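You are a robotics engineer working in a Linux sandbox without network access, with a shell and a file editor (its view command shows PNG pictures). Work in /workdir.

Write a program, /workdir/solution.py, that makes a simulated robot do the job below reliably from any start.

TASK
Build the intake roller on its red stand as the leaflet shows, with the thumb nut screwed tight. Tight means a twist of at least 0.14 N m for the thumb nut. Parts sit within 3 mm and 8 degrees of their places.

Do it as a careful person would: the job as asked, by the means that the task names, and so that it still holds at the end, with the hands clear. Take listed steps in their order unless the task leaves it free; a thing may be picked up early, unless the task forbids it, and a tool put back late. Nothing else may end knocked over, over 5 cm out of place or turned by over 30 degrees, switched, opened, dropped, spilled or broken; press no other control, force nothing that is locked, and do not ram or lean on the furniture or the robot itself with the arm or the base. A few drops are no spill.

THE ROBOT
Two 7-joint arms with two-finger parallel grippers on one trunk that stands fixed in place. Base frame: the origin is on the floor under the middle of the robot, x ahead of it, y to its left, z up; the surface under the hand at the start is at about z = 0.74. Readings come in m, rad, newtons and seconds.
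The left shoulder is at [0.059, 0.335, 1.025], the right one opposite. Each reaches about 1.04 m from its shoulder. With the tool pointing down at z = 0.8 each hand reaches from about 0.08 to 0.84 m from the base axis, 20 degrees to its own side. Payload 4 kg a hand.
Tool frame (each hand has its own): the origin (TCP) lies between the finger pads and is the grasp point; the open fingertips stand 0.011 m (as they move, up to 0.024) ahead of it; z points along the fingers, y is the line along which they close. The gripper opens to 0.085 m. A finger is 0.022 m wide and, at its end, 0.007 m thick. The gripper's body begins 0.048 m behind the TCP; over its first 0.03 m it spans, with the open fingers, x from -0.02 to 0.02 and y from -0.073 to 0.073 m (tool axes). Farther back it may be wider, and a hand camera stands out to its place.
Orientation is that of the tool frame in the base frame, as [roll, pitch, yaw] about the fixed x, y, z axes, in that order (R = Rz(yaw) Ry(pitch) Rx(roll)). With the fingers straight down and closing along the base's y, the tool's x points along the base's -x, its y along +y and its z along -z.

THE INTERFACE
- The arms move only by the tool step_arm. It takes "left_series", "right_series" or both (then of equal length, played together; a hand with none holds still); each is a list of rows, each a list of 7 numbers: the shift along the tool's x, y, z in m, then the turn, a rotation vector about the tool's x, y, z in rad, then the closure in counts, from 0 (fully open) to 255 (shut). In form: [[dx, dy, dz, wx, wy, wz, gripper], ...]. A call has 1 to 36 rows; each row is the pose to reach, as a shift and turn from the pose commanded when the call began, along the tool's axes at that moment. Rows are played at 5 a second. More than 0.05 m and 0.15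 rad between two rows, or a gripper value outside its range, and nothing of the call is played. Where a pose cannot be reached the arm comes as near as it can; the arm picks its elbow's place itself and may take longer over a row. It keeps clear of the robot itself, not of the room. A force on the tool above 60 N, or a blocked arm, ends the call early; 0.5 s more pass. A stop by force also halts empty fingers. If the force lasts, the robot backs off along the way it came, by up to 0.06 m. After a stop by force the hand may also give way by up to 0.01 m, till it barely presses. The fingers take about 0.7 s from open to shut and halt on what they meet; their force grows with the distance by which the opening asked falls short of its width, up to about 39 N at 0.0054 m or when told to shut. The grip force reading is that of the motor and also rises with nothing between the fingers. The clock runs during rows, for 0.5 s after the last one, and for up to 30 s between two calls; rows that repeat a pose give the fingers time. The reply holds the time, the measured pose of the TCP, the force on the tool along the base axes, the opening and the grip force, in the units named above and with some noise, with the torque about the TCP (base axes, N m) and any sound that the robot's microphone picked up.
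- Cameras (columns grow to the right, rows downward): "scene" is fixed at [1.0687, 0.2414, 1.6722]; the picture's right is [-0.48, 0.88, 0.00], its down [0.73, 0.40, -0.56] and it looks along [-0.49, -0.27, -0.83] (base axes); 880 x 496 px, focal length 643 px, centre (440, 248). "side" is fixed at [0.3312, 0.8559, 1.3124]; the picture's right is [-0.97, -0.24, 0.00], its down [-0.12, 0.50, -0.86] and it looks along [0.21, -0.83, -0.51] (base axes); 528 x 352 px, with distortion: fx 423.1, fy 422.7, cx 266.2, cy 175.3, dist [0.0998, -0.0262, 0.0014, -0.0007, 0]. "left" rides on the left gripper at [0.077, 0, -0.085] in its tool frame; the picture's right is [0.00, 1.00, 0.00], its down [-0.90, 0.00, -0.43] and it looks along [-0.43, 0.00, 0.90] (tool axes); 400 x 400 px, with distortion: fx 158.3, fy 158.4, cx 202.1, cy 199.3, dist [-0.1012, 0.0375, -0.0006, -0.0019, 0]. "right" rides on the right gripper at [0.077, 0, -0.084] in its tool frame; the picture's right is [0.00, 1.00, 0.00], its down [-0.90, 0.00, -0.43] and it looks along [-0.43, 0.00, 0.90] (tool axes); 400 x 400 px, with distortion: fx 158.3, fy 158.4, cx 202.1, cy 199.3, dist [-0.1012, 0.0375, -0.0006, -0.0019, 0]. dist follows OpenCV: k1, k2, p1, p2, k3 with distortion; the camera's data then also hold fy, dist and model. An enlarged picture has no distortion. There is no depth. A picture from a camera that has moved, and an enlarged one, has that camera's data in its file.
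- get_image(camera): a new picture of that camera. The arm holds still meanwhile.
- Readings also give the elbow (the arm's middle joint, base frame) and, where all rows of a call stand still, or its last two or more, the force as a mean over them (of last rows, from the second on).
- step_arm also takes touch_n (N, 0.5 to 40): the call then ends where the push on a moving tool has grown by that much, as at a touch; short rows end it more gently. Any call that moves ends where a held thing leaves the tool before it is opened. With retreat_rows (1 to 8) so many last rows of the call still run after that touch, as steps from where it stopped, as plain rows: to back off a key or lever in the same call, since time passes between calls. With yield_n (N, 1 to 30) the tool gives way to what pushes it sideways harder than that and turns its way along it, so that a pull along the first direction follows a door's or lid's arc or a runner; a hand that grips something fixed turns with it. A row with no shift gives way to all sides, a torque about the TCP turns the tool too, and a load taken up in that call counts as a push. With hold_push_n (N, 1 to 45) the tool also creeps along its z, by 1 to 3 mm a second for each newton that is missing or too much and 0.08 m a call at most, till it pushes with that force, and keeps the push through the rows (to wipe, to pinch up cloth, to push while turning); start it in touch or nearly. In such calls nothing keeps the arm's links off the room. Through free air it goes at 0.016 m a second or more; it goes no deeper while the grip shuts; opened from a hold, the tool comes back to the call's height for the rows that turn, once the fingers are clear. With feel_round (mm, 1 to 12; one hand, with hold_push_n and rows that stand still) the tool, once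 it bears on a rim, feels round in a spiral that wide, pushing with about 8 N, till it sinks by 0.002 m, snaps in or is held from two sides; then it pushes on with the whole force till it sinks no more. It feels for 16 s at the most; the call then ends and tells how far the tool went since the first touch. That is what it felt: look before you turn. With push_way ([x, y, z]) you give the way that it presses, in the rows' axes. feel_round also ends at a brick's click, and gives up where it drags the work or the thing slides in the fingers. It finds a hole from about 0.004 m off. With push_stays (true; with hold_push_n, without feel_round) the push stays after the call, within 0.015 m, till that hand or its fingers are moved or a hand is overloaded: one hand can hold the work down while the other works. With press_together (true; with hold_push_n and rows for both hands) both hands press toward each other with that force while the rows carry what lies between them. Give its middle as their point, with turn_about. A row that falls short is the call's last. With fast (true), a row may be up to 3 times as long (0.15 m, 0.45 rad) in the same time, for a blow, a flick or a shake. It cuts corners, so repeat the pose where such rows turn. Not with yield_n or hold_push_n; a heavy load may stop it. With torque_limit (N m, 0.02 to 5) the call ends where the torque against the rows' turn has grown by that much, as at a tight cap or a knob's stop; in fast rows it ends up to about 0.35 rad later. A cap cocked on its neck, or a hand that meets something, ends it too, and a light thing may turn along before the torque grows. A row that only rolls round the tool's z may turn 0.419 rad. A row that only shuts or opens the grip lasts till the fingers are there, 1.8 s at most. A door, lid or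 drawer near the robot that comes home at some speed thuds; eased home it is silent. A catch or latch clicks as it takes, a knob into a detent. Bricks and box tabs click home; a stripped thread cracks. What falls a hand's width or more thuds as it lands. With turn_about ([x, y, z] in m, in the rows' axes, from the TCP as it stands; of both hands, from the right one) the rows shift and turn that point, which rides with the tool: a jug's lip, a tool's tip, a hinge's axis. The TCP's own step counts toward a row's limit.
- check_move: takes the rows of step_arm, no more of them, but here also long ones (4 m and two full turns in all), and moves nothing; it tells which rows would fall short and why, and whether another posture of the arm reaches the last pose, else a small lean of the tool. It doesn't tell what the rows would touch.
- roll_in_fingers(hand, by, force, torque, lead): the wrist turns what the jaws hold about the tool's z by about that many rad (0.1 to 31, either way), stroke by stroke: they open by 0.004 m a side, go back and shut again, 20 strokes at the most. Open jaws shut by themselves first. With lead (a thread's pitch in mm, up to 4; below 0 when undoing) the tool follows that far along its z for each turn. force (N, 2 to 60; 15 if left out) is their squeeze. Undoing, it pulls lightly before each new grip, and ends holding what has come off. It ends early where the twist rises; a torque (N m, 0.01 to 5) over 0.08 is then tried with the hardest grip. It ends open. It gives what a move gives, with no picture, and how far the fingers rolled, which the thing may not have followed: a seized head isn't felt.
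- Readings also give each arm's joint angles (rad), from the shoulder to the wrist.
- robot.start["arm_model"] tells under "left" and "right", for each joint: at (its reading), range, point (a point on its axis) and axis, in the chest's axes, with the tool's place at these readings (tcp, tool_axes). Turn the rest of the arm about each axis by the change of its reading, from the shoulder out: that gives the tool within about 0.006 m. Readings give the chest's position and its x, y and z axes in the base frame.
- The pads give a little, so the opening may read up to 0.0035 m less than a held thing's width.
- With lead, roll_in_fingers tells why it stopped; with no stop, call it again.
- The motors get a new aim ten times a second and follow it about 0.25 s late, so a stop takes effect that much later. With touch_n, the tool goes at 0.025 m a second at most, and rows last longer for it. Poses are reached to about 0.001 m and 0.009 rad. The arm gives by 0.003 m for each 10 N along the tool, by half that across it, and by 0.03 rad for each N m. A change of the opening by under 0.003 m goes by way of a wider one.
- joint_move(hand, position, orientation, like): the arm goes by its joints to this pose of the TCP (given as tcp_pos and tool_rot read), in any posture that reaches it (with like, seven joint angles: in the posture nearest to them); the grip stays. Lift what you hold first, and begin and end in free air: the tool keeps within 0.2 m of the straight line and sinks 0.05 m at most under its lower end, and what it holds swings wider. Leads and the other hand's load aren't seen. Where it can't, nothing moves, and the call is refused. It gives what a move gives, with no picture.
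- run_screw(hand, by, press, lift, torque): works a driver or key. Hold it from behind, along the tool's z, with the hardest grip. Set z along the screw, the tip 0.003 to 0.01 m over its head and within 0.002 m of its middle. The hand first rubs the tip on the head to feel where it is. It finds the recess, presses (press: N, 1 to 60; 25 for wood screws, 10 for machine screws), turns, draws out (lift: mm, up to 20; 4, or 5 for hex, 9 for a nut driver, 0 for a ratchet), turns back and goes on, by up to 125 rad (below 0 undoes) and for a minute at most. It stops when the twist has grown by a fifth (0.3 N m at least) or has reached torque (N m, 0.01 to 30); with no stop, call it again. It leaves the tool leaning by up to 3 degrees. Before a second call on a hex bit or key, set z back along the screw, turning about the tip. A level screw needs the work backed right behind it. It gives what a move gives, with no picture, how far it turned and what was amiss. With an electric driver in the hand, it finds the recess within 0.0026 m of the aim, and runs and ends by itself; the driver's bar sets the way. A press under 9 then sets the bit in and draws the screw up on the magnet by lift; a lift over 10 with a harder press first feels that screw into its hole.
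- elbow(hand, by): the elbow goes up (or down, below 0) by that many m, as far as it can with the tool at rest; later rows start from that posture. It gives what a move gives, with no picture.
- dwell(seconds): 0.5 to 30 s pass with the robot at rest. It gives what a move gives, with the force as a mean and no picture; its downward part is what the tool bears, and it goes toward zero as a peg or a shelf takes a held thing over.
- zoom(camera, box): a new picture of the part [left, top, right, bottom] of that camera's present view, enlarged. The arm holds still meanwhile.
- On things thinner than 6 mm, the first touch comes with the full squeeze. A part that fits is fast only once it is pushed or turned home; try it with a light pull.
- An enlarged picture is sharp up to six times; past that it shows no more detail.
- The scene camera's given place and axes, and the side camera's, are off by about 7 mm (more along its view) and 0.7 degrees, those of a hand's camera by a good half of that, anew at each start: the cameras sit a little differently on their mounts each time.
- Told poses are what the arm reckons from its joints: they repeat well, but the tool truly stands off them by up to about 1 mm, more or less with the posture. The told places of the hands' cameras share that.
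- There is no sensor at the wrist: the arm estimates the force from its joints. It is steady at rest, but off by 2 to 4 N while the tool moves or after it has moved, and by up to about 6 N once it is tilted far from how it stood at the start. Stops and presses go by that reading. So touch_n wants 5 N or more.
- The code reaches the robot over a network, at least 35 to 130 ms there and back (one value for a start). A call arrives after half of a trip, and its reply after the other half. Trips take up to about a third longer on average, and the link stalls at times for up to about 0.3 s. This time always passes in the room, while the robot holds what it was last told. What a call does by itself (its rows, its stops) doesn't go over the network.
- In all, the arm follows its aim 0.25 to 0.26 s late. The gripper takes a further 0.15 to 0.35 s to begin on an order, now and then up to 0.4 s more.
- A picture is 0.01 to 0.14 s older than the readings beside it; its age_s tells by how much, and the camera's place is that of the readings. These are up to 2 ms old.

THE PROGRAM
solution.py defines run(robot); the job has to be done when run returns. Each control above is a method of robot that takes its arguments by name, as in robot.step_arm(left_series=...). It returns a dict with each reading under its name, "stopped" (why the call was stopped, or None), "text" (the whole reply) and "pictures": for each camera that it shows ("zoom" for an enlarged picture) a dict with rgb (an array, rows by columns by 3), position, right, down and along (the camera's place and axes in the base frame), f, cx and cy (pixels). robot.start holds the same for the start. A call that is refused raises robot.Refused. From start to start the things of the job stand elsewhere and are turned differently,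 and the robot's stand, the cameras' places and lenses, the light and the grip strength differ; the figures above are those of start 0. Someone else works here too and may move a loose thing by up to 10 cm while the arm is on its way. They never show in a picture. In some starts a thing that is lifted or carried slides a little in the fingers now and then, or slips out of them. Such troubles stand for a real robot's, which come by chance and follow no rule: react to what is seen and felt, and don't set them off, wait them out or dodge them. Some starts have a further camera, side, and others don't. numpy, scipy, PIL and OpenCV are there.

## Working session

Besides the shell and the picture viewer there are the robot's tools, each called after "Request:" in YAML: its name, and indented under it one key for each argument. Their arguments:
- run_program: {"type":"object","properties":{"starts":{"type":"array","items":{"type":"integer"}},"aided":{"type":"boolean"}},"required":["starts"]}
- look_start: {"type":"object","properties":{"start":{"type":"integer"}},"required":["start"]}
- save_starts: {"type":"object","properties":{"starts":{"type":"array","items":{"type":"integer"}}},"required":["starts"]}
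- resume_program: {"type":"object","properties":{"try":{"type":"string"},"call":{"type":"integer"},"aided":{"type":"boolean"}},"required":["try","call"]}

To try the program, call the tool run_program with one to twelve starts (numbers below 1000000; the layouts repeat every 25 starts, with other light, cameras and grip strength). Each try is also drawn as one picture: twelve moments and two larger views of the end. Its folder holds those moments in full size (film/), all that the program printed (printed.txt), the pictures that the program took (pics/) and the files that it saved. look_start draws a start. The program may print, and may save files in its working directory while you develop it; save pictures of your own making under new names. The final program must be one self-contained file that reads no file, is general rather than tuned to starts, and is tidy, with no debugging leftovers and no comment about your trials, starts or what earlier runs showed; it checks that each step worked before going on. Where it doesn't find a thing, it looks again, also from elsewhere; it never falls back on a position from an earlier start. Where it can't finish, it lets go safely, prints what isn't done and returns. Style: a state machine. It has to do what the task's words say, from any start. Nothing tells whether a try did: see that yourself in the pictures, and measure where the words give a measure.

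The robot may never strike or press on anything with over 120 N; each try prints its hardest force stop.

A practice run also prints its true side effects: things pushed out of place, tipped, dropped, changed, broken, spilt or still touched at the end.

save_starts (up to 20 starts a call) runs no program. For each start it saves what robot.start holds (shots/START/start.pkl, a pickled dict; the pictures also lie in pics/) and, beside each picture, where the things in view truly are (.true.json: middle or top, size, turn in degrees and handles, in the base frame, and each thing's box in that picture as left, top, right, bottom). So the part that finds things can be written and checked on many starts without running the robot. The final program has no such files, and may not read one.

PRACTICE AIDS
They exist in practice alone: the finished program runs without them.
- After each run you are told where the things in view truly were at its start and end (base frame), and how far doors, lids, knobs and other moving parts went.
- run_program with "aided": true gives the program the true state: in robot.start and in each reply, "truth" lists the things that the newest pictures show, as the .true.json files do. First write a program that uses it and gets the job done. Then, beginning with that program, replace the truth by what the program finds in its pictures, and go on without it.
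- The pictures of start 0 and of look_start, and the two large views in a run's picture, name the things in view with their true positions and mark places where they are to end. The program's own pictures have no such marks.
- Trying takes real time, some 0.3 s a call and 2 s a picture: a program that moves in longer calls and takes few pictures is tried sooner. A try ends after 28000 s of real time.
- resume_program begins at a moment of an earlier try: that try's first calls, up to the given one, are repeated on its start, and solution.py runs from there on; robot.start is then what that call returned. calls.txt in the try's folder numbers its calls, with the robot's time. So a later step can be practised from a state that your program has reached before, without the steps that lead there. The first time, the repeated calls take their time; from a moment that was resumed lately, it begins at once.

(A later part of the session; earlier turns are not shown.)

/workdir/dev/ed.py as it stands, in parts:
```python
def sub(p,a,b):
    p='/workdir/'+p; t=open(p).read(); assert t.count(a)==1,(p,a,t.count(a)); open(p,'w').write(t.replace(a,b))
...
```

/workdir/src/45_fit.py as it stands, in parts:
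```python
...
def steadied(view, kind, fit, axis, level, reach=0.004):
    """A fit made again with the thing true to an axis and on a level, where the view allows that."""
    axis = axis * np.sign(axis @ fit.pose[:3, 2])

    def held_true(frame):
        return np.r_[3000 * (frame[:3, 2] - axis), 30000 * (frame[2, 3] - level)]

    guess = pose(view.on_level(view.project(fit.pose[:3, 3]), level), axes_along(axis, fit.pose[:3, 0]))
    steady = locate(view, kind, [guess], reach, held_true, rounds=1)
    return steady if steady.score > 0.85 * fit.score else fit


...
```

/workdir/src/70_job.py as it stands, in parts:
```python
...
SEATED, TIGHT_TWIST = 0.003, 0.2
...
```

```bash
cd /workdir; cat src/70_job.py; cat dev/trace.py dev/build.py
```

```text
# ---------------------------------------------------------------------------- the job

class State(Enum):
    FIND_STAND = auto()
    CALIBRATE = auto()
    SURVEY = auto()
    CHOOSE = auto()
    APPROACH = auto()
    GRIP = auto()
    CARRY = auto()
    ALIGN = auto()
    OFFER = auto()
    LOWER = auto()
    RELEASE = auto()
    REGRIP = auto()
    SCREW = auto()
    RECOVER = auto()
    GIVE_UP = auto()
    DONE = auto()


# Heading (for the left arm), tilt and bearing in degrees, and distance.
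HUB_VIEWS = ((-75, 10, 10, 0.38), (70, 20, 30, 0.19), (-100, 54, 40, 0.18), (-90, 35, -10, 0.2), (-10, 54, 15, 0.21))
# Shifts in mm and turns in degrees with which a part that catches is offered again.
NUDGES = ((0, 0, 0), (0, 0, 0), (1.4, 0, 3), (-1.4, 0, -3), (0.7, 1.2, -3), (-0.7, -1.2, 3), (-0.7, 1.2, 5), (0.7, -1.2, -5))
LIGHT_TOUCH, TOUCH = 6, 10
SEATED, TIGHT_TWIST = 0.003, 0.2
MOST_SETBACKS = 8       # with any one part


class Job:
    """Each state's method does one step, checks it and gives the next state."""

    def __init__(self, robot):
        self.link = Link(robot)
        self.arms = [Arm(self.link, side) for side in ("left", "right")]
        self.bench = Bench(pose((0.62, 0, TABLE_GUESS + TABLE_BELOW_HUB)), self.arms)
        self.calibrated = False
        self.plan = None
        self.bad_grasps = []
        self.setbacks = self.surveys = self.offers = 0

    def run(self, state=State.FIND_STAND):
        while state is not State.DONE:
            try:
                state = getattr(self, state.name.lower())()
            except Trouble as trouble:
                print(f"{state.name}: {trouble}")
                state = State.RECOVER if self.bear_setback() else State.GIVE_UP

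    # ------------------------------------------------------------------------ moves

    def travel(self, arm, stops):
        path = route(arm, self.bench, stops)
        if path is None and apart(arm.goal, arm.home)[0] > 0.01 and not arm.load:
            self.go_home(arm)
            path = route(arm, self.bench, stops)
        if path is None:
            raise Trouble(f"the {arm.side} hand has no free way")
        if not arm.play(path):
            raise Trouble(f"the {arm.side} hand was stopped on its way")

    def go_home(self, arm):
        if apart(arm.goal, arm.home)[0] > 0.01:
            path = route(arm, self.bench, [arm.home])
            if path is None or not arm.play(path):
                arm.slide(shifted(arm.goal, max(arm.home[2, 3] + 0.03 - arm.goal[2, 3], 0) * Z))
        if abs(arm.joints - arm.home_joints).max() > 0.2:
            arm.reset()

    def take_viewpoint(self, arm, point, distance, tilt, bearing, headings):
        """Tells whether the hand got to a place from which it sees the point."""
        options = viewpoints(arm, self.bench, point, distance, tilt * DEG, bearing * DEG, np.array(headings) * DEG)
        if options:
            self.travel(arm, options[:1])
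        return bool(options)

    def take_station(self, arm, point):
        """Brings a camera high over a point of the table; from another side in each survey."""
        tilt, bearing, heading = ((10, 10, -90), (25, 10, -60), (20, 0, -30))[self.surveys % 3]
        return self.take_viewpoint(arm, point, 0.41, tilt, bearing, (heading + np.array([0, 15, -15, 30])) * arm.sign)

    def bias(self, grasp):
        return sum(3 for bad in self.bad_grasps if (np.array(apart(bad, grasp)) < (0.015, 0.3)).all())

    def roll(self, arm, most, twist):
        """Rolls the nut in the fingers by up to `most` rad; tells whether the twist was reached."""
        for _ in range(round(most / 15)):
            reply = self.link.call("roll_in_fingers", hand=arm.side, by=15, force=15, torque=twist, lead=PITCH_MM)
            arm.goal = arm.pose
            if reply["stopped"]:
                return "torque asked for" in reply["stopped"]
        return False

    # ------------------------------------------------------------------------ checks

    @property
    def other_arm(self):
        return next(arm for arm in self.arms if arm is not self.plan.arm)

    @property
    def rise(self):
        """How far the held part is over its seat."""
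        arm = self.plan.arm
        return (arm.pose @ arm.load.pose - self.plan.seat)[2, 3]

    @property
    def safe_depth(self):
        """How far the held part must have entered to be past its lead-in."""
        return 0.012 if self.plan.thing.kind is SHAFT else 0.005

    def bear_setback(self):
        """Counts a setback; tells whether to go on."""
        self.setbacks += 1
        return self.setbacks < MOST_SETBACKS

    def check_load(self):
        self.link.rest()
        if not self.plan.arm.holds(self.plan.thing.kind):
            raise Trouble(f"the {self.plan.thing.kind.name} has left the fingers")

    def measure_load(self):
        """Looks how the part sits in the fingers; the shaft is measured against the hub."""
        arm, hub = self.plan.arm, self.bench.hub
        self.check_load()
        if arm.load.kind is SHAFT:
            view = self.other_arm.look(hub[:3, 3] + 0.04 * Z, 0.06)
            seen = sight_hub(view, hub)
            if seen is not None:
                view.tool = shifted(view.tool, hub[:3, 3] - view.on_level(view.project(seen[:3, 3]), hub[2, 3]))
        else:
            view = arm.look(carry(arm.pose, arm.load.place), arm.load.kind.radius + 0.015)
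        seen = sight_load(view, arm)
        if seen is not None:
            arm.load.pose = inverse(arm.pose) @ seen

    def find_on_shaft(self, arm, kind, seat, highest):
        """A part's pose on the shaft, or None. Unless it is plainly on its seat, it is looked at
        from the side as well."""
        middle = carry(seat, (COLLAR_MIDDLE if kind is SHAFT else highest / 2) * Z)
        half_size = kind.radius + 0.02 + highest / 2
        seen = sight_on_shaft(arm.look(middle, half_size), kind, seat, highest)
        if seen is None or abs(seen - seat)[2, 3] > SEATED:
            headings = arm.angles(arm.goal)[0] / DEG + np.array([0, 20, -20, 40, -40])
            if self.take_viewpoint(arm, middle, 0.18 + highest / 2, 66, 10, headings):
                seen = sight_on_shaft(arm.look(middle, half_size), kind, seat, highest)
        return seen

    # ------------------------------------------------------------------------ states

    def find_stand(self):
        level = self.bench.hub[2, 3]
        for arm in self.arms:
            arm.reset()
        for side_step, arm in itertools.product((0.12, 0.4), self.arms):
            point = np.array([0.58, side_step * arm.sign, TABLE_GUESS])
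            if self.take_station(arm, point):
                for place in spots(arm.look(point, 0.3), "maroon", STAND_RADIUS, level):
                    view = arm.look(place, 0.07)
                    hub = sight_hub(view, pose(place))
                    if hub is not None:
                        self.bench.hub = pose(view.on_level(view.project(hub[:3, 3]), level))
                        return State.CALIBRATE
            self.go_home(arm)
        self.surveys += 1
        raise Trouble("the stand is not in sight")

    def calibrate(self):
        """Views of the hub from several sides give its pose and how each camera sits."""
        sightings, hub = [], self.bench.hub
        for arm in sorted(self.arms, key=lambda arm: -apart(arm.goal, arm.home)[0]):
            seen = []
            for heading, tilt, bearing, distance in HUB_VIEWS:
                headings = (heading + np.array([0, -15, 15, -30])) * arm.sign
                if self.take_viewpoint(arm, hub[:3, 3], distance, tilt, bearing, headings):
                    view = arm.look(hub[:3, 3], 0.04)
                    seen.append((view, sight_hub(view, hub)))
            seen = [(view, frame) for view, frame in seen if frame is not None]
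            if len(seen) < 3:
                raise Trouble(f"the {arm.side} camera does not make out the stand's hub")
            sightings += seen
            self.go_home(arm)
        self.bench.hub, self.calibrated = calibrate(sightings, hub), True
        return State.SURVEY

    def survey(self):
        bench = self.bench
        bench.loose = []
        for arm in self.arms:
            for side_step in (0.45, 0.15):
                middle = np.array([0.58, bench.hub[1, 3] + side_step * arm.sign, TABLE_GUESS])
                if self.take_station(arm, middle):
                    for ahead in (-0.14, 0.16):
                        scan(arm, bench, middle + ahead * X, 0.18)
            self.go_home(arm)
        self.surveys += 1
        if not any(thing.kind is bench.wanted[0] for thing in bench.loose):
            raise Trouble(f"no {bench.wanted[0].name} is in sight")
        return State.CHOOSE

    def choose(self):
        for arm in self.arms:
            self.go_home(arm)
        kind = self.bench.wanted[0]
        things = [thing for thing in self.bench.loose if thing.kind is kind]
        if not things:
            return State.SURVEY
        plans = [plan_move(arm, self.bench, thing, self.bias) for thing in things for arm in self.arms]
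        if not any(plans):
            raise Trouble(f"the {kind.name} cannot be gripped where it lies")
        self.plan = min(filter(None, plans), key=lambda plan: plan.cost)
        return State.APPROACH

    def approach(self):
        """Goes over the part, looks at it and its neighbours afresh, and settles the grasp."""
        bench, arm, thing = self.bench, self.plan.arm, self.plan.thing
        kind = thing.kind
        arm.open_to(self.plan.opening)
        self.travel(arm, way_in(self.plan.grasp)[::3])
        guesses = [thing.pose] + ([] if kind is SHAFT else resting_poses(bench, kind, thing.place))
        seen = examine(arm.look(thing.place, max(kind.radius, kind.height / 2) + 0.018), bench, kind, guesses, 0.01)
        if seen:
            thing.pose = twin(kind, seen.pose, thing.pose)
        else:
            bench.loose.remove(thing)
        scan(arm, bench, thing.place, 0.13)
        plan = seen and plan_move(arm, bench, thing, lambda grasp: self.bias(grasp) + 2 * apart(grasp, arm.goal)[1])
        if not plan:
            return State.CHOOSE if self.bear_setback() else State.GIVE_UP
        if plan.opening != self.plan.opening:
            arm.open_to(plan.opening)
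        self.plan = plan
        return State.GRIP

    def grip(self):
        plan, arm, kind = self.plan, self.plan.arm, self.plan.thing.kind
        way = way_in(plan.grasp)[::3]
        self.travel(arm, way)
        self.bad_grasps.append(plan.grasp)
        arm.slide(plan.grasp, shift=0.005, touch_n=TOUCH)
        if apart(arm.pose, plan.grasp)[0] < 0.004:
            arm.open_to(0)
            if arm.holds(kind):
                self.bad_grasps.pop()
                self.bench.loose.remove(plan.thing)
                arm.load = Thing(kind, plan.hold)
                arm.slide(shifted(arm.goal, APPROACH * Z), shift=0.015)
                return State.CARRY
            arm.open_to(plan.opening)
        arm.slide(way[0], shift=0.015)
        raise Trouble(f"the {kind.name} was not gripped")

    def carry(self):
        """Brings the part beside the shaft's tip; the other hand comes to watch the shaft itself."""
        arm, seat = self.plan.arm, self.plan.seat
        self.check_load()
        self.travel(arm, way_on(self.bench, arm.load.kind, seat @ inverse(arm.load.pose), seat))
        if arm.load.kind is SHAFT:
            across = arm.angles(arm.goal)[0] / DEG + np.array([90, 105, 120, 135]) * arm.sign
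            self.take_viewpoint(self.other_arm, self.bench.hub[:3, 3] + 0.04 * Z, 0.22, 54, 10, across)
        return State.ALIGN

    def align(self):
        """Measures the part in the fingers and the shaft's tip with the same camera."""
        bench, arm = self.bench, self.plan.arm
        kind, shaft = arm.load.kind, bench.shaft
        self.measure_load()
        if kind is not SHAFT:
            shaft = sight_shaft(arm.look(carry(shaft, SHOULDER * Z), 0.02), bench)
            if shaft is None:
                raise Trouble("the shaft's tip is not in its place")
        self.plan.seat = twin(kind, shaft @ inverse(bench.shaft) @ bench.seat(kind), arm.pose @ arm.load.pose)
        self.offers = 0
        return State.OFFER

    def offer(self):
        """Enters the part with a light touch; one that catches is offered again, a little aside."""
        bench, arm, seat = self.bench, self.plan.arm, self.plan.seat
        kind, (x, y, angle) = arm.load.kind, NUDGES[self.offers]
        tool = shifted(seat, np.array([x, y, 0]) / 1000) @ spin(angle * DEG) @ inverse(arm.load.pose)
        beside, over, _, _ = way_on(bench, kind, tool, seat)
        if not self.offers:
            if room_on_shaft(arm, bench, kind, np.array([[beside, over, tool]]))[0] < -0.003:
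                raise Trouble(f"the {kind.name} has turned too far in the fingers")
            arm.slide(over, shift=0.02)
        mouth, depth = bench.mouth(kind), self.safe_depth
        high, near, deep = (shifted(tool, (mouth + rise) * seat[:3, 2]) for rise in (0.005, 0.002, -depth - 0.002))
        if arm.play(arm.through([arm.goal, high, near], shift=0.004), touch_n=TOUCH):
            drift = (arm.pose - near)[:3, 3] * [1, 1, 0]
            arm.play(arm.through([near, shifted(near, -drift), shifted(deep, -drift)], shift=0.0015),
                     touch_n=LIGHT_TOUCH if kind is NUT else TOUCH)
        if not arm.holds(kind):
            return State.RELEASE
        if self.rise < mouth - depth:
            return State.LOWER
        self.offers += 1
        if self.offers < len(NUDGES):
            arm.slide(shifted(arm.goal, 0.005 * Z))
            self.measure_load()
            return State.OFFER
        if kind not in (SHAFT, NUT) and self.rise < mouth + 0.003:
            return State.RELEASE        # lifting a part that is wedged would draw the shaft out
        arm.slide(over, shift=0.01)
        arm.slide(beside, shift=0.02)
        raise Trouble(f"the {kind.name} does not go on")

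    def lower(self):
        """Guides the part down to its seat, for as long as it gives."""
        arm, kind = self.plan.arm, self.plan.arm.load.kind
        seat = self.plan.seat = twin(kind, self.bench.seat(kind), arm.pose @ arm.load.pose)
        before = np.inf
        while self.rise < before - 0.002 and arm.holds(kind):
            before = self.rise
            arm.slide(shifted(seat @ inverse(arm.load.pose), -0.005 * Z), shift=0.005, touch_n=TOUCH)
            if self.rise < SEATED:
                break
        return State.RELEASE

    def release(self):
        """Lets go, draws back and looks where the part is on the shaft."""
        bench, arm = self.bench, self.plan.arm
        kind, rise, seat = arm.load.kind, max(self.rise, 0), self.bench.seat(arm.load.kind)
        self.plan.hold, arm.load = arm.load.pose, None
        arm.slide(shifted(arm.goal, (arm.pose - arm.goal)[2, 3] * Z))
        arm.open_to(release_width(kind))
        arm.slide(arm.goal @ pose(-RETREAT * Z), shift=0.02)
        seen = self.find_on_shaft(arm, kind, seat, rise)
        if seen is None:
            raise Trouble(f"the {kind.name} is not on the stand")
        if seen[2, 3] > seat[2, 3] + SEATED:
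            self.plan.thing.pose = twin(kind, seen, self.plan.seat)
            return State.REGRIP if self.bear_setback() else State.GIVE_UP
        bench.built.append(Thing(kind, seat))
        self.setbacks, self.bad_grasps = 0, []
        return State.CHOOSE if bench.wanted else State.SCREW

    def regrip(self):
        """Takes hold again of a part that hangs over its seat."""
        arm, thing = self.plan.arm, self.plan.thing
        kind, seat = thing.kind, self.plan.seat
        grasp = shifted(seat, (thing.pose - seat)[2, 3] * Z) @ inverse(self.plan.hold)
        self.travel(arm, [grasp @ pose(-RETREAT * Z), grasp])
        if arm.slide(grasp, shift=0.005, touch_n=TOUCH):
            arm.open_to(0)
        arm.load = Thing(kind, inverse(arm.pose) @ thing.pose)
        if not arm.holds(kind):
            return State.RELEASE
        if self.rise < self.bench.mouth(kind) - self.safe_depth:
            return State.LOWER
        beside, over, _, _ = way_on(self.bench, kind, seat @ inverse(self.plan.hold), seat)
        arm.slide(over, shift=0.01)
        arm.slide(beside, shift=0.02)
        return State.ALIGN

    def screw(self):
        """Turns the nut till the twist is there, and looks whether it has come right down."""
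        bench, nut = self.bench, self.bench.built[-1]
        for arm in self.arms:
            self.go_home(arm)
        arm, grasp = plan_screwing(self.arms, bench, nut)
        arm.open_to(release_width(NUT))
        self.travel(arm, [grasp @ pose(-0.015 * Z), grasp])
        tight = arm.slide(grasp, shift=0.005, touch_n=TOUCH) and self.roll(arm, 60, TIGHT_TWIST)
        arm.open_to(release_width(NUT))
        arm.slide(arm.goal @ pose(-0.02 * Z))
        seat = shifted(bench.seat(NUT), -NUT_TRAVEL * Z)
        seen = self.find_on_shaft(arm, NUT, seat, NUT_TRAVEL)
        if seen is None:
            bench.built.pop()
            raise Trouble("the thumb nut is not on the stud")
        nut.pose = shifted(seat, (seen - seat)[2, 3] * Z)
        if not tight or seen[2, 3] > seat[2, 3] + SEATED:
            raise Trouble("the thumb nut has not come tight")
        self.go_home(arm)
        print("The roller is built and the thumb nut is tight.")
        return State.DONE

    def recover(self):
        """Puts back what is held, clears the hands and looks over the bench again."""
        self.let_go()
        if not self.calibrated:
            return State.FIND_STAND
        return State.SURVEY if self.bench.wanted else State.SCREW

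    def let_go(self):
        self.link.rest()
        for arm in self.arms:
            if arm.load and arm.width > 0.005:
                self.travel(arm, [shifted(self.plan.grasp, APPROACH * Z), self.plan.grasp])
                arm.slide(self.plan.grasp, shift=0.005, touch_n=TOUCH)
                arm.open_to(self.plan.opening)
                arm.slide(way_in(arm.goal)[0], shift=0.015)
            arm.load = None
        for arm in self.arms:
            self.go_home(arm)

    def give_up(self):
        try:
            self.let_go()
        except Trouble as trouble:
            print(f"The hands could not be cleared: {trouble}")
        left = [f"fit the {kind.name}" for kind in self.bench.wanted] + ["screw the thumb nut tight"]
        print("Not done: " + ", ".join(left) + ".")
        return State.DONE


def run(robot):
    Job(robot).run()
# ---- development tracing (not part of the final program)
import pickle as _pk, time as _tm, traceback as _tb, os as _os
_G=dict(t0=_tm.time(),views=[],job=None,state='',n=0)
def _log(*a):
    with open('log.txt','a') as f: print(*a,file=f)
def _f(v,d=1): return np.array2string(np.round(np.asarray(v,float),d),separator=',',suppress_small=True,max_line_width=300).replace(' ','')
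_call=Link.call
def _lcall(self,control,**kw):
    _G['n']+=1
    r=_call(self,control,**kw)
    if control not in('zoom','dwell'):
        side=kw.get('hand') or ('left' if 'left_series' in kw else 'right'); R=self.readings
        extra=[l[:230] for l in r['text'].split('\n') if not l.startswith(('left_','right_','chest','clock','stopped','truth')) and l.strip() and 'joints allow a turn' not in l]
        _log('  #%d'%_G['n'],control[:5],side[0],len(kw.get(side+'_series',[])),'t',R['clock'],_f(np.array(R[side+'_tcp_pos'])*1000),'F',_f(R[side+'_ft_force'],0),'w %.1f'%(1000*R[side+'_width']),'q',_f(R[side+'_joint angles'],2),r['stopped'] or '',extra or '')
    return r
Link.call=_lcall
_look=Arm.look
def _alook(self,point,half):
    v=_look(self,point,half); pic=dict(self.link.readings['pictures']['zoom'])
    v.no=len(_G['views'])
    _G['views'].append(dict(state=_G['state'],side=self.side,pic=pic,tool=self.pose,point=np.array(point),half=half,mount=self.mount,err=self.mount_error,grey=self.grey,width=self.width,fits=[],call=_G['n'],
        load=(self.load.kind.name,self.load.pose) if self.load else None,built=len(_G['job'].bench.built),hub=_G['job'].bench.hub,truth=self.link.readings.get('truth')))
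    return v
Arm.look=_alook
_locate=locate
def locate(view,kind,guesses,reach,*a,**k):
    fit=_locate(view,kind,guesses,reach,*a,**k)
    _G['views'][view.no]['fits'].append((kind.name,fit.pose,fit.edges,fit.colour,guesses[0]))
    _log('  fit v%d'%view.no,kind.name,'e %.2f c %.2f s %.0f'%(fit.edges,fit.colour,fit.score),_f(fit.pose[:3,3]*1000),'lean %.1f'%(lean_of(fit.pose)/DEG))
    return fit
def _wrap(name,show):
    fn=globals()[name]
    def g(*a):
        r=fn(*a); _log('  '+name,show(r,*a)); return r
    globals()[name]=g
def _rel(a,b):
    return 'None' if b is None else '%s %s'%(_f((b-a)[:3,3]*1000),_f(turn_of(b[:3,:3]@a[:3,:3].T)/DEG))
_wrap('sight_load',lambda r,v,h:_rel(h.pose@h.load.pose,r))
_wrap('sight_shaft',lambda r,v,b:_rel(b.shaft@pose(SHOULDER*Z),None if r is None else r@pose(SHOULDER*Z)))
_wrap('sight_on_shaft',lambda r,v,k,s,h:'%s touch %.1f'%(_rel(s,r),h*1000))
_wrap('calibrate',lambda r,s,h:'%s yaw %.2f n %d'%(_f(r[:3,3]*1000),r[1,0]/DEG,len(s)))
def _state(name):
    fn=getattr(Job,name)
    def g(self):
        _G['job']=self; _G['state']=name; b=self.bench; p=self.plan
        _log(name.upper(),b.wanted[0].name if b.wanted else '','real %.0f'%(_tm.time()-_G['t0']),'call',_G['n'],
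             '%s cost %.1f tilt %.0f head %.0f>%.0f open %.0f'%(p.arm.side,p.cost,np.arccos(-p.hold[2,2])/DEG,p.arm.angles(p.grasp)[0]/DEG,p.arm.angles(p.seat@inverse(p.hold))[0]/DEG,p.opening*1000) if name in('approach','grip') else '')
        if name in('offer','lower','release') and p.arm.load: _log('  rise %.1f mouth %.1f'%(1000*self.rise,1000*b.mouth(p.arm.load.kind)),'track',_f((p.arm.pose-p.arm.goal)[:3,3]*1000))
        _save(self,name)
        if name=='choose':
            _pk.dump(_G['views'],open('views.pkl','wb'))
            if len(b.built)>=STOP_AT: return State.DONE
        try: r=fn(self)
        except Trouble as e: _log('TROUBLE',e); raise
        if name=='survey': _log('  loose',[(t.kind.name[:5],_f(t.place*1000,0),round(lean_of(t.pose)/DEG)) for t in b.loose])
        return r
    setattr(Job,name,g)
for _s in State:
    if _s is not State.DONE: _state(_s.name.lower())
STOP_AT=99; RESUME=None
import io as _io
_NAMED={k:v for k,v in list(globals().items()) if isinstance(v,Kind) or (isinstance(v,type) and v in(Job,Link,Arm,Linkage,Bench,Thing,Plan))}
def _save(job,name):
    class P(_pk.Pickler):
        def persistent_id(s,o):
            if o is job.link.robot: return 'robot'
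            if o is job.link.readings: return 'readings'
            if isinstance(o,(Kind,type)): return next((k for k,v in _NAMED.items() if v is o),None)
    f=_io.BytesIO(); lens=[a.lens for a in job.arms]
    for a in job.arms: a.lens=dict(a.lens,rgb=np.zeros(a.lens['rgb'].shape[:2]+(0,),np.uint8))
    P(f).dump(job)
    for a,l in zip(job.arms,lens): a.lens=l
    with open('states.pkl','ab') as o: _pk.dump((_G['n'],name,f.getvalue()),o)
def _load(robot,run,call,state=None):
    readings=dict(robot.start)
    class U(_pk.Unpickler):
        def persistent_load(s,k): return robot if k=='robot' else readings if k=='readings' else _NAMED[k]
    with open('/workdir/runs/%s/states.pkl'%run,'rb') as f:
        while True:
            n,name,data=_pk.load(f)
            if n==call: break
    _G['n']=n
    return U(_io.BytesIO(data)).load(),State[(state or name).upper()]
def run(robot):
    try:
        if RESUME:
            job,state=_load(robot,*RESUME); HOOK(job); job.run(state)
        else: Job(robot).run()
    except Exception: _log(_tb.format_exc()); print('CRASH',_tb.format_exc()[-200:])
    finally: _pk.dump(_G['views'],open('views.pkl','wb')); _log('END real %.0f'%(_tm.time()-_G['t0']))
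def HOOK(job): pass
"""python dev/build.py [extra dev files...] : src/*.py (+ extras) -> solution.py"""
import glob,sys
t=''.join(open(f).read() for f in sorted(glob.glob('/workdir/src/*.py')))
t=t.rstrip('\n')+'\n'
open('/workdir/dev/sol.py','w').write(t)
for f in sys.argv[1:]: t+='\n\n'+open(f).read()
open('/workdir/solution.py','w').write(t)
print(t.count('\n'),'lines')
```

```bash
cd /workdir; cat dev/ed.py; python - <<'E'
import sys; sys.path.insert(0,'dev')
from ed import *
import inspect
print(inspect.signature(sub))
E
```

```text
def sub(p,a,b):
    p='/workdir/'+p; t=open(p).read(); assert t.count(a)==1,(p,a,t.count(a)); open(p,'w').write(t.replace(a,b))
def cut(p,a,b,new):
    p='/workdir/'+p; t=open(p).read(); i=t.index(a); j=t.index(b,i) if b else len(t); open(p,'w').write(t[:i]+new+t[j:])
(p, a, b)
```

```bash
cd /workdir; python - <<'E'
import sys; sys.path.insert(0,'dev')
from ed import *
sub('src/45_fit.py','steady.score > 0.85 * fit.score','steady.score > 0.8 * fit.score')
sub('src/70_job.py','SEATED, TIGHT_TWIST = 0.003, 0.2','SEATED, TIGHT_TWIST = 0.0035, 0.2')
E
python dev/build.py dev/trace.py
```

```text
1753 lines
```

Request:
run_program:
  starts: [1,9,4,0,17,20]

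```text
start 1: the program ran to its end; ended at 799 s after 412 calls; force stops 0; side effects: none; picture: runs/019_start1/film.png
truly, at the start (base frame, m): roller shaft middle [0.74, 0.02, 0.767], turned 0.0 degrees; ball bearing middle [0.733, 0.318, 0.753], turned -12.0 degrees; toothed pulley middle [0.657, -0.288, 0.758], turned -31.0 degrees; roller wheel middle [0.426, 0.103, 0.75], turned -176.0 degrees; short spacer middle [0.504, -0.032, 0.755], turned -71.0 degrees; roller wheel middle [0.502, -0.317, 0.759], turned -174.0 degrees; long spacer middle [0.651, 0.285, 0.764], turned 19.0 degrees; roller wheel middle [0.683, 0.224, 0.759], turned 97.0 degrees; short spacer middle [0.65, 0.116, 0.755], turned 90.0 degrees; roller wheel middle [0.737, -0.29, 0.759], turned -138.0 degrees; ball bearing middle [0.717, -0.151, 0.753], turned 33.0 degrees; thumb nut middle [0.6, -0.384, 0.75], turned 44.0 degrees; roller stand middle [0.605, 0.02, 0.764], turned -90.0 degrees; roller board middle [0.635, 0.02, 0.753], turned -90.0 degrees
truly, at the end (base frame, m): roller shaft middle [0.605, 0.02, 0.867], turned -33.0 degrees; ball bearing middle [0.605, 0.02, 0.956], turned -32.0 degrees; toothed pulley middle [0.605, 0.02, 0.807], turned -32.0 degrees; roller wheel middle [0.605, 0.02, 0.826], turned -152.0 degrees; short spacer middle [0.605, 0.02, 0.925], turned -92.0 degrees; roller wheel middle [0.605, 0.02, 0.909], turned -152.0 degrees; long spacer middle [0.605, 0.02, 0.884], turned -9.0 degrees; roller wheel middle [0.605, 0.02, 0.859], turned 87.0 degrees; short spacer middle [0.605, 0.02, 0.842], turned 73.0 degrees; roller wheel middle [0.605, 0.02, 0.941], turned -92.0 degrees; ball bearing middle [0.605, 0.02, 0.794], turned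 28.0 degrees; thumb nut middle [0.605, 0.02, 0.973], turned 48.0 degrees
The roller is built and the thumb nut is tight.

start 9: the program ran to its end; ended at 803 s after 398 calls; force stops 0; side effects: none; picture: runs/019_start9/film.png
truly, at the start (base frame, m): roller shaft middle [0.79, 0.02, 0.767], turned 0.0 degrees; ball bearing middle [0.557, 0.038, 0.753], turned 123.0 degrees; toothed pulley middle [0.605, -0.2, 0.758], turned -67.0 degrees; roller wheel middle [0.61, 0.25, 0.759], turned -44.0 degrees; short spacer middle [0.744, -0.126, 0.755], turned -123.0 degrees; roller wheel middle [0.79, -0.269, 0.759], turned -149.0 degrees; long spacer middle [0.685, 0.278, 0.764], turned 169.0 degrees; roller wheel middle [0.742, 0.365, 0.759], turned -124.0 degrees; short spacer middle [0.806, 0.254, 0.755], turned -9.0 degrees; roller wheel middle [0.755, -0.18, 0.759], turned 94.0 degrees; ball bearing middle [0.679, 0.178, 0.753], turned 64.0 degrees; thumb nut middle [0.7, -0.256, 0.759], turned 44.0 degrees; roller stand middle [0.655, 0.02, 0.764], turned -90.0 degrees; roller board middle [0.685, 0.02, 0.753], turned -90.0 degrees
truly, at the end (base frame, m): roller shaft middle [0.655, 0.02, 0.867], turned -34.0 degrees; ball bearing middle [0.655, 0.02, 0.794], turned 146.0 degrees; toothed pulley middle [0.655, 0.02, 0.807], turned -95.0 degrees; roller wheel middle [0.655, 0.02, 0.941], turned -36.0 degrees; short spacer middle [0.655, 0.019, 0.925], turned -129.0 degrees; roller wheel middle [0.655, 0.02, 0.909], turned -156.0 degrees; long spacer middle [0.655, 0.019, 0.884], turned 148.0 degrees; roller wheel middle [0.655, 0.02, 0.859], turned -155.0 degrees; short spacer middle [0.655, 0.02, 0.842], turned -30.0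 degrees; roller wheel middle [0.655, 0.02, 0.826], turned 85.0 degrees; ball bearing middle [0.655, 0.02, 0.956], turned 84.0 degrees; thumb nut middle [0.655, 0.02, 0.973], turned 41.0 degrees
The roller is built and the thumb nut is tight.

start 4: the program ran to its end; ended at 793 s after 397 calls; force stops 0; side effects: none; picture: runs/019_start4/film.png
truly, at the start (base frame, m): roller shaft middle [0.74, 0.02, 0.767], turned 0.0 degrees; ball bearing middle [0.654, 0.126, 0.753], turned -132.0 degrees; toothed pulley middle [0.699, -0.325, 0.758], turned -117.0 degrees; roller wheel middle [0.56, 0.25, 0.759], turned -44.0 degrees; short spacer middle [0.515, 0.097, 0.755], turned -50.0 degrees; roller wheel middle [0.562, -0.351, 0.755], turned -164.0 degrees; long spacer middle [0.751, 0.169, 0.764], turned -125.0 degrees; roller wheel middle [0.686, 0.254, 0.759], turned 105.0 degrees; short spacer middle [0.648, 0.418, 0.746], turned -53.0 degrees; roller wheel middle [0.692, -0.137, 0.759], turned 171.0 degrees; ball bearing middle [0.737, -0.245, 0.753], turned -158.0 degrees; thumb nut middle [0.451, -0.324, 0.75], turned 39.0 degrees; roller stand middle [0.605, 0.02, 0.764], turned -90.0 degrees; roller board middle [0.635, 0.02, 0.753], turned -90.0 degrees
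truly, at the end (base frame, m): roller shaft middle [0.605, 0.02, 0.867], turned -34.0 degrees; ball bearing middle [0.605, 0.02, 0.794], turned -154.0 degrees; toothed pulley middle [0.605, 0.02, 0.807], turned -93.0 degrees; roller wheel middle [0.605, 0.02, 0.826], turned -35.0 degrees; short spacer middle [0.605, 0.02, 0.925], turned -25.0 degrees; roller wheel middle [0.605, 0.02, 0.909], turned -154.0 degrees; long spacer middle [0.604, 0.02, 0.884], turned -157.0 degrees; roller wheel middle [0.605, 0.02, 0.859], turned 85.0 degrees; short spacer middle [0.605, 0.02, 0.842], turned -83.0 degrees; roller wheel middle [0.605, 0.02, 0.941], turned -154.0 degrees; ball bearing middle [0.605, 0.02, 0.956], turned -154.0 degrees; thumb nut middle [0.605, 0.02, 0.973], turned 26.0 degrees
The roller is built and the thumb nut is tight.

start 0: the program ran to its end; ended at 946 s after 584 calls; force stops 0; side effects: none; picture: runs/019_start0/film.png
truly, at the start (base frame, m): roller shaft middle [0.74, 0.02, 0.767], turned 0.0 degrees; ball bearing middle [0.654, 0.401, 0.744], turned 137.0 degrees; toothed pulley middle [0.755, -0.385, 0.749], turned 62.0 degrees; roller wheel middle [0.657, 0.291, 0.759], turned 102.0 degrees; short spacer middle [0.455, 0.11, 0.746], turned 84.0 degrees; roller wheel middle [0.573, -0.398, 0.75], turned 103.0 degrees; long spacer middle [0.704, -0.121, 0.764], turned -20.0 degrees; roller wheel middle [0.721, 0.196, 0.759], turned 88.0 degrees; short spacer middle [0.7, -0.028, 0.755], turned 135.0 degrees; roller wheel middle [0.487, -0.347, 0.755], turned -165.0 degrees; ball bearing middle [0.62, 0.128, 0.753], turned -2.0 degrees; thumb nut middle [0.456, 0.02, 0.75], turned -103.0 degrees; roller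 stand middle [0.605, 0.02, 0.764], turned -90.0 degrees; roller board middle [0.635, 0.02, 0.753], turned -90.0 degrees; leaflet middle [0.895, 0.02, 0.873], turned -90.0 degrees
truly, at the end (base frame, m): roller shaft middle [0.605, 0.02, 0.867], turned -30.0 degrees; ball bearing middle [0.605, 0.02, 0.794], turned 90.0 degrees; toothed pulley middle [0.605, 0.02, 0.807], turned 90.0 degrees; roller wheel middle [0.605, 0.02, 0.826], turned 90.0 degrees; short spacer middle [0.605, 0.02, 0.843], turned 99.0 degrees; roller wheel middle [0.605, 0.02, 0.909], turned 90.0 degrees; long spacer middle [0.606, 0.02, 0.884], turned 5.0 degrees; roller wheel middle [0.605, 0.02, 0.859], turned 90.0 degrees; short spacer middle [0.702, -0.026, 0.755], turned 136.0 degrees; roller wheel middle [0.487, -0.348, 0.755], turned -165.0 degrees; ball bearing middle [0.618, 0.127, 0.753], turned -2.0 degrees; thumb nut middle [0.456, 0.02, 0.75], turned -103.0 degrees
GRIP: the short spacer was not gripped
ALIGN: the shaft's tip is not in its place
ALIGN: the shaft's tip is not in its place
GRIP: the short spacer was not gripped
ALIGN: the shaft's tip is not in its place
ALIGN: the shaft's tip is not in its place
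ALIGN: the shaft's tip is not in its place
Not done: fit the short spacer, fit the green wheel, fit the ball bearing, fit the thumb nut, screw the thumb nut tight.

start 17: the program ran to its end; ended at 887 s after 464 calls; force stops 0; side effects: none; picture: runs/019_start17/film.png
truly, at the start (base frame, m): roller shaft middle [0.74, -0.03, 0.767], turned 0.0 degrees; ball bearing middle [0.485, -0.022, 0.751], turned 131.0 degrees; toothed pulley middle [0.654, -0.365, 0.758], turned -83.0 degrees; roller wheel middle [0.645, 0.392, 0.75], turned 41.0 degrees; short spacer middle [0.696, -0.168, 0.755], turned 48.0 degrees; roller wheel middle [0.546, -0.37, 0.759], turned -37.0 degrees; long spacer middle [0.497, -0.079, 0.764], turned 58.0 degrees; roller wheel middle [0.753, 0.291, 0.759], turned 142.0 degrees; short spacer middle [0.766, 0.178, 0.755], turned -47.0 degrees; roller wheel middle [0.741, -0.252, 0.759], turned 151.0 degrees; ball bearing middle [0.696, -0.068, 0.753], turned 86.0 degrees; thumb nut middle [0.648, -0.253, 0.759], turned 107.0 degrees; roller stand middle [0.605, -0.03, 0.764], turned -90.0 degrees; roller board middle [0.635, -0.03, 0.753], turned -90.0 degrees; leaflet middle [0.899, -0.009, 0.873], turned -90.0 degrees
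truly, at the end (base frame, m): roller shaft middle [0.605, -0.03, 0.867], turned -34.0 degrees; ball bearing middle [0.605, -0.03, 0.794], turned -155.0 degrees; toothed pulley middle [0.605, -0.03, 0.807], turned -35.0 degrees; roller wheel middle [0.605, -0.03, 0.826], turned 25.0 degrees; short spacer middle [0.605, -0.031, 0.842], turned 58.0 degrees; roller wheel middle [0.605, -0.03, 0.859], turned -35.0 degrees; long spacer middle [0.605, -0.03, 0.884], turned 38.0 degrees; roller wheel middle [0.605, -0.03, 0.909], turned 85.0 degrees; short spacer middle [0.605, -0.03, 0.925], turned -87.0 degrees; roller wheel middle [0.605, -0.03, 0.941], turned 146.0 degrees; ball bearing middle [0.605, -0.03, 0.956], turned 26.0 degrees; thumb nut middle [0.605, -0.03, 0.973], turned 96.0 degrees
ALIGN: the shaft's tip is not in its place
The roller is built and the thumb nut is tight.

start 20: the program ran to its end; ended at 935 s after 494 calls; force stops 0; side effects: none; picture: runs/019_start20/film.png
truly, at the start (base frame, m): roller shaft middle [0.79, 0.07, 0.767], turned 0.0 degrees; ball bearing middle [0.721, 0.278, 0.753], turned -4.0 degrees; toothed pulley middle [0.838, -0.185, 0.756], turned -11.0 degrees; roller wheel middle [0.487, 0.154, 0.75], turned -13.0 degrees; short spacer middle [0.674, -0.288, 0.751], turned 146.0 degrees; roller wheel middle [0.76, -0.266, 0.759], turned -52.0 degrees; long spacer middle [0.502, 0.069, 0.755], turned -68.0 degrees; roller wheel middle [0.691, 0.409, 0.759], turned 47.0 degrees; short spacer middle [0.781, 0.403, 0.755], turned -140.0 degrees; roller wheel middle [0.735, -0.133, 0.759], turned -67.0 degrees; ball bearing middle [0.557, 0.065, 0.753], turned -126.0 degrees; thumb nut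 middle [0.569, -0.259, 0.759], turned -57.0 degrees; roller stand middle [0.655, 0.07, 0.764], turned -90.0 degrees; roller board middle [0.685, 0.07, 0.753], turned -90.0 degrees
truly, at the end (base frame, m): roller shaft middle [0.655, 0.07, 0.867], turned -34.0 degrees; ball bearing middle [0.655, 0.07, 0.794], turned -34.0 degrees; toothed pulley middle [0.655, 0.07, 0.807], turned 26.0 degrees; roller wheel middle [0.655, 0.07, 0.826], turned 25.0 degrees; short spacer middle [0.655, 0.071, 0.925], turned -65.0 degrees; roller wheel middle [0.655, 0.07, 0.909], turned -35.0 degrees; long spacer middle [0.655, 0.07, 0.884], turned -43.0 degrees; roller wheel middle [0.655, 0.07, 0.859], turned 25.0 degrees; short spacer middle [0.655, 0.07, 0.842], turned -178.0 degrees; roller wheel middle [0.655, 0.07, 0.941], turned -35.0 degrees; ball bearing middle [0.655, 0.07, 0.956], turned -94.0 degrees; thumb nut middle [0.655, 0.07, 0.973], turned -64.0 degrees
GRIP: the short spacer was not gripped
SURVEY: no ball bearing is in sight
The roller is built and the thumb nut is tight.
```

```bash
cd /workdir; grep -n -E "TROUBLE|sight_shaft|^END" runs/019_start0/log.txt | head -80
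```

```text
142:  sight_shaft [0.5,0.2,-0.] [-0.1,0.1,0.]
177:  sight_shaft [0.7,0.8,0.] [-0.2,0.2,-0.]
213:  sight_shaft [0.4,-0.1,0.] [0.,0.1,0.]
249:  sight_shaft [0.5,-0.3,-0.] [0.1,0.1,0.]
285:  sight_shaft [0.7,-0.2,0.] [0.1,0.2,0.]
320:  sight_shaft [0.6,0.5,0.] [-0.1,0.2,-0.]
357:  sight_shaft [0.8,0.6,0.] [-0.2,0.2,-0.]
390:TROUBLE the short spacer was not gripped
430:  sight_shaft None
431:TROUBLE the shaft's tip is not in its place
476:  sight_shaft None
477:TROUBLE the shaft's tip is not in its place
519:TROUBLE the short spacer was not gripped
559:  sight_shaft None
560:TROUBLE the shaft's tip is not in its place
603:  sight_shaft None
604:TROUBLE the shaft's tip is not in its place
663:  sight_shaft None
664:TROUBLE the shaft's tip is not in its place
671:END real 1335
```

```bash
cd /workdir; for s in 1 9 4 17 20; do echo == $s; grep -E "TROUBLE|^END|^REGRIP|shaft's tip" runs/019_start$s/log.txt | cut -c1-110; done; cat dev/rep.py
```

```text
== 1
  fit v49 shaft's tip e 0.79 c 0.30 s 9 [604.6,20.5,963.2] lean 0.0
  fit v54 shaft's tip e 0.78 c 0.03 s 8 [604.6,20.6,963.2] lean 0.0
  fit v59 shaft's tip e 0.75 c 1.00 s 10 [604.4,19.3,963.2] lean 0.0
  fit v66 shaft's tip e 0.76 c 1.00 s 10 [604.7,19.3,963.2] lean 0.0
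  fit v72 shaft's tip e 0.74 c 0.91 s 10 [604.7,19.,963.2] lean 0.0
  fit v78 shaft's tip e 0.75 c 1.00 s 10 [604.7,19.2,963.2] lean 0.0
  fit v83 shaft's tip e 0.78 c 0.01 s 9 [604.8,20.7,963.2] lean 0.0
  fit v89 shaft's tip e 0.79 c 0.45 s 9 [605.,20.7,963.2] lean 0.0
  fit v94 shaft's tip e 0.77 c 0.43 s 9 [605.,20.4,963.2] lean 0.0
  fit v112 shaft's tip e 0.78 c 1.00 s 11 [604.6,18.9,963.2] lean 0.0
  fit v117 shaft's tip e 0.78 c 0.23 s 9 [605.2,20.2,963.2] lean 0.0
END real 1438
== 9
  fit v53 shaft's tip e 0.79 c 1.00 s 11 [654.8,20.,962.9] lean 0.0
  fit v58 shaft's tip e 0.70 c 0.14 s 7 [654.6,20.3,962.9] lean 0.0
  fit v63 shaft's tip e 0.69 c 0.36 s 8 [654.7,20.4,962.9] lean 0.0
  fit v68 shaft's tip e 0.79 c 1.00 s 11 [654.9,20.1,962.9] lean 0.0
  fit v73 shaft's tip e 0.77 c 0.86 s 10 [655.1,20.1,962.9] lean 0.0
  fit v81 shaft's tip e 0.78 c 1.00 s 11 [655.2,20.,962.9] lean 0.0
  fit v86 shaft's tip e 0.70 c 0.00 s 7 [654.6,20.1,962.9] lean 0.0
  fit v91 shaft's tip e 0.73 c 0.31 s 8 [654.5,20.5,962.9] lean 0.0
  fit v96 shaft's tip e 0.76 c 0.88 s 10 [655.3,20.2,962.9] lean 0.0
  fit v105 shaft's tip e 0.78 c 1.00 s 11 [655.1,20.1,962.9] lean 0.0
  fit v110 shaft's tip e 0.72 c 0.16 s 8 [654.6,20.1,962.9] lean 0.0
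END real 1457
== 4
  fit v58 shaft's tip e 0.78 c 1.00 s 10 [605.1,20.1,963.] lean 0.0
  fit v63 shaft's tip e 0.73 c 0.69 s 9 [605.1,20.,963.] lean 0.0
  fit v68 shaft's tip e 0.76 c 1.00 s 11 [605.3,19.9,963.] lean 0.0
  fit v74 shaft's tip e 0.80 c 0.92 s 11 [605.3,20.2,963.] lean 0.0
  fit v79 shaft's tip e 0.77 c 1.00 s 11 [605.3,20.2,963.] lean 0.0
  fit v84 shaft's tip e 0.79 c 1.00 s 11 [605.3,20.1,963.] lean 0.0
  fit v90 shaft's tip e 0.74 c 0.50 s 9 [605.1,19.5,963.] lean 0.0
  fit v96 shaft's tip e 0.77 c 0.99 s 10 [605.4,19.9,963.] lean 0.0
  fit v102 shaft's tip e 0.73 c 0.53 s 9 [605.,19.4,963.] lean 0.0
  fit v107 shaft's tip e 0.77 c 0.18 s 9 [605.,19.6,963.] lean 0.0
  fit v112 shaft's tip e 0.76 c 0.00 s 8 [605.5,19.7,963.] lean 0.0
END real 1450
== 17
  fit v55 shaft's tip e 0.79 c 1.00 s 11 [605.2,-29.7,962.7] lean 0.0
  fit v60 shaft's tip e 0.74 c 0.53 s 9 [604.9,-29.7,962.7] lean 0.0
  fit v66 shaft's tip e 0.77 c 1.00 s 11 [605.2,-29.8,962.7] lean 0.0
  fit v72 shaft's tip e 0.77 c 0.33 s 9 [605.1,-29.7,962.7] lean 0.0
  fit v79 shaft's tip e 0.75 c 0.72 s 10 [605.2,-29.7,962.7] lean 0.0
  fit v85 shaft's tip e 0.76 c 0.31 s 9 [604.9,-29.6,962.7] lean 0.0
  fit v90 shaft's tip e 0.76 c 1.00 s 10 [605.2,-30.,962.7] lean 0.0
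  fit v97 shaft's tip e 0.77 c 1.00 s 10 [605.1,-29.6,962.7] lean 0.0
  fit v105 shaft's tip e 0.74 c 0.00 s 8 [605.3,-30.,962.7] lean 0.0
  fit v111 shaft's tip e 0.38 c 0.84 s 2 [610.2,-27.7,962.7] lean 0.0
TROUBLE the shaft's tip is not in its place
  fit v133 shaft's tip e 0.86 c 1.00 s 10 [605.3,-29.7,962.7] lean 0.0
  fit v138 shaft's tip e 0.75 c 0.00 s 8 [605.4,-29.6,962.7] lean 0.0
END real 1611
== 20
  fit v57 shaft's tip e 0.77 c 1.00 s 10 [654.9,70.,963.] lean 0.0
  fit v62 shaft's tip e 0.71 c 0.00 s 7 [655.2,69.2,963.] lean 0.0
  fit v69 shaft's tip e 0.76 c 0.94 s 11 [654.9,70.3,963.] lean 0.0
  fit v75 shaft's tip e 0.79 c 1.00 s 11 [654.6,69.9,963.] lean 0.0
  fit v81 shaft's tip e 0.76 c 0.98 s 11 [654.8,70.1,963.] lean 0.0
  fit v88 shaft's tip e 0.76 c 1.00 s 10 [654.6,70.1,963.] lean 0.0
  fit v93 shaft's tip e 0.68 c 0.00 s 7 [654.9,69.2,963.] lean 0.0
TROUBLE the short spacer was not gripped
  fit v118 shaft's tip e 0.71 c 0.14 s 8 [654.9,69.4,963.] lean 0.0
  fit v123 shaft's tip e 0.71 c 0.71 s 9 [654.8,69.5,963.] lean 0.0
TROUBLE no ball bearing is in sight
  fit v160 shaft's tip e 0.80 c 1.00 s 11 [654.8,70.2,963.] lean 0.0
  fit v165 shaft's tip e 0.74 c 0.19 s 8 [654.8,69.5,963.] lean 0.0
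END real 1653
"""Views saved by dev/trace.py, rebuilt for offline tests."""
import sys,pickle,glob,numpy as np,cv2,time
sys.path.insert(0,'/workdir/dev')
from vis import *
KINDS={k.name:k for k in (*LEAFLET_ORDER,HUB)}
def views(run):
    V=pickle.load(open(glob.glob(f'/workdir/runs/{run}/views.pkl')[0],'rb'))
    for x in V:
        a=FA(x['side'],x['mount']); a.mount_error=x['err']; a.pose=x['tool']; a.grey=x['grey']; a.width=x['width']
        a.load=Thing(KINDS[x['load'][0]],x['load'][1]) if x['load'] else None
        x['view']=View(x['pic'],a,x['point'])
    return V
def show(run,nos,cols=4,size=280,V=None):
    V=V or views(run); ims=[]
    for n in nos:
        x=V[n]
        if x['fits']:
            f=x['fits'][-1]; ims.append(draw(x['view'],FIGURES[KINDS[f[0]]],f[1],size=size,label='%d %s %.2f %.2f'%(n,f[0][:9],f[2],f[3])))
        else:
            im=cv2.resize(x['pic']['rgb'],(size,size),interpolation=cv2.INTER_AREA); cv2.putText(im,str(n),(3,14),0,0.45,(255,255,0),1); ims.append(im)
    mont(ims,cols,'/workdir/dev/m1.png',rgb=True)
if __name__=='__main__': show(sys.argv[1],[int(n) for n in sys.argv[2:]])
```

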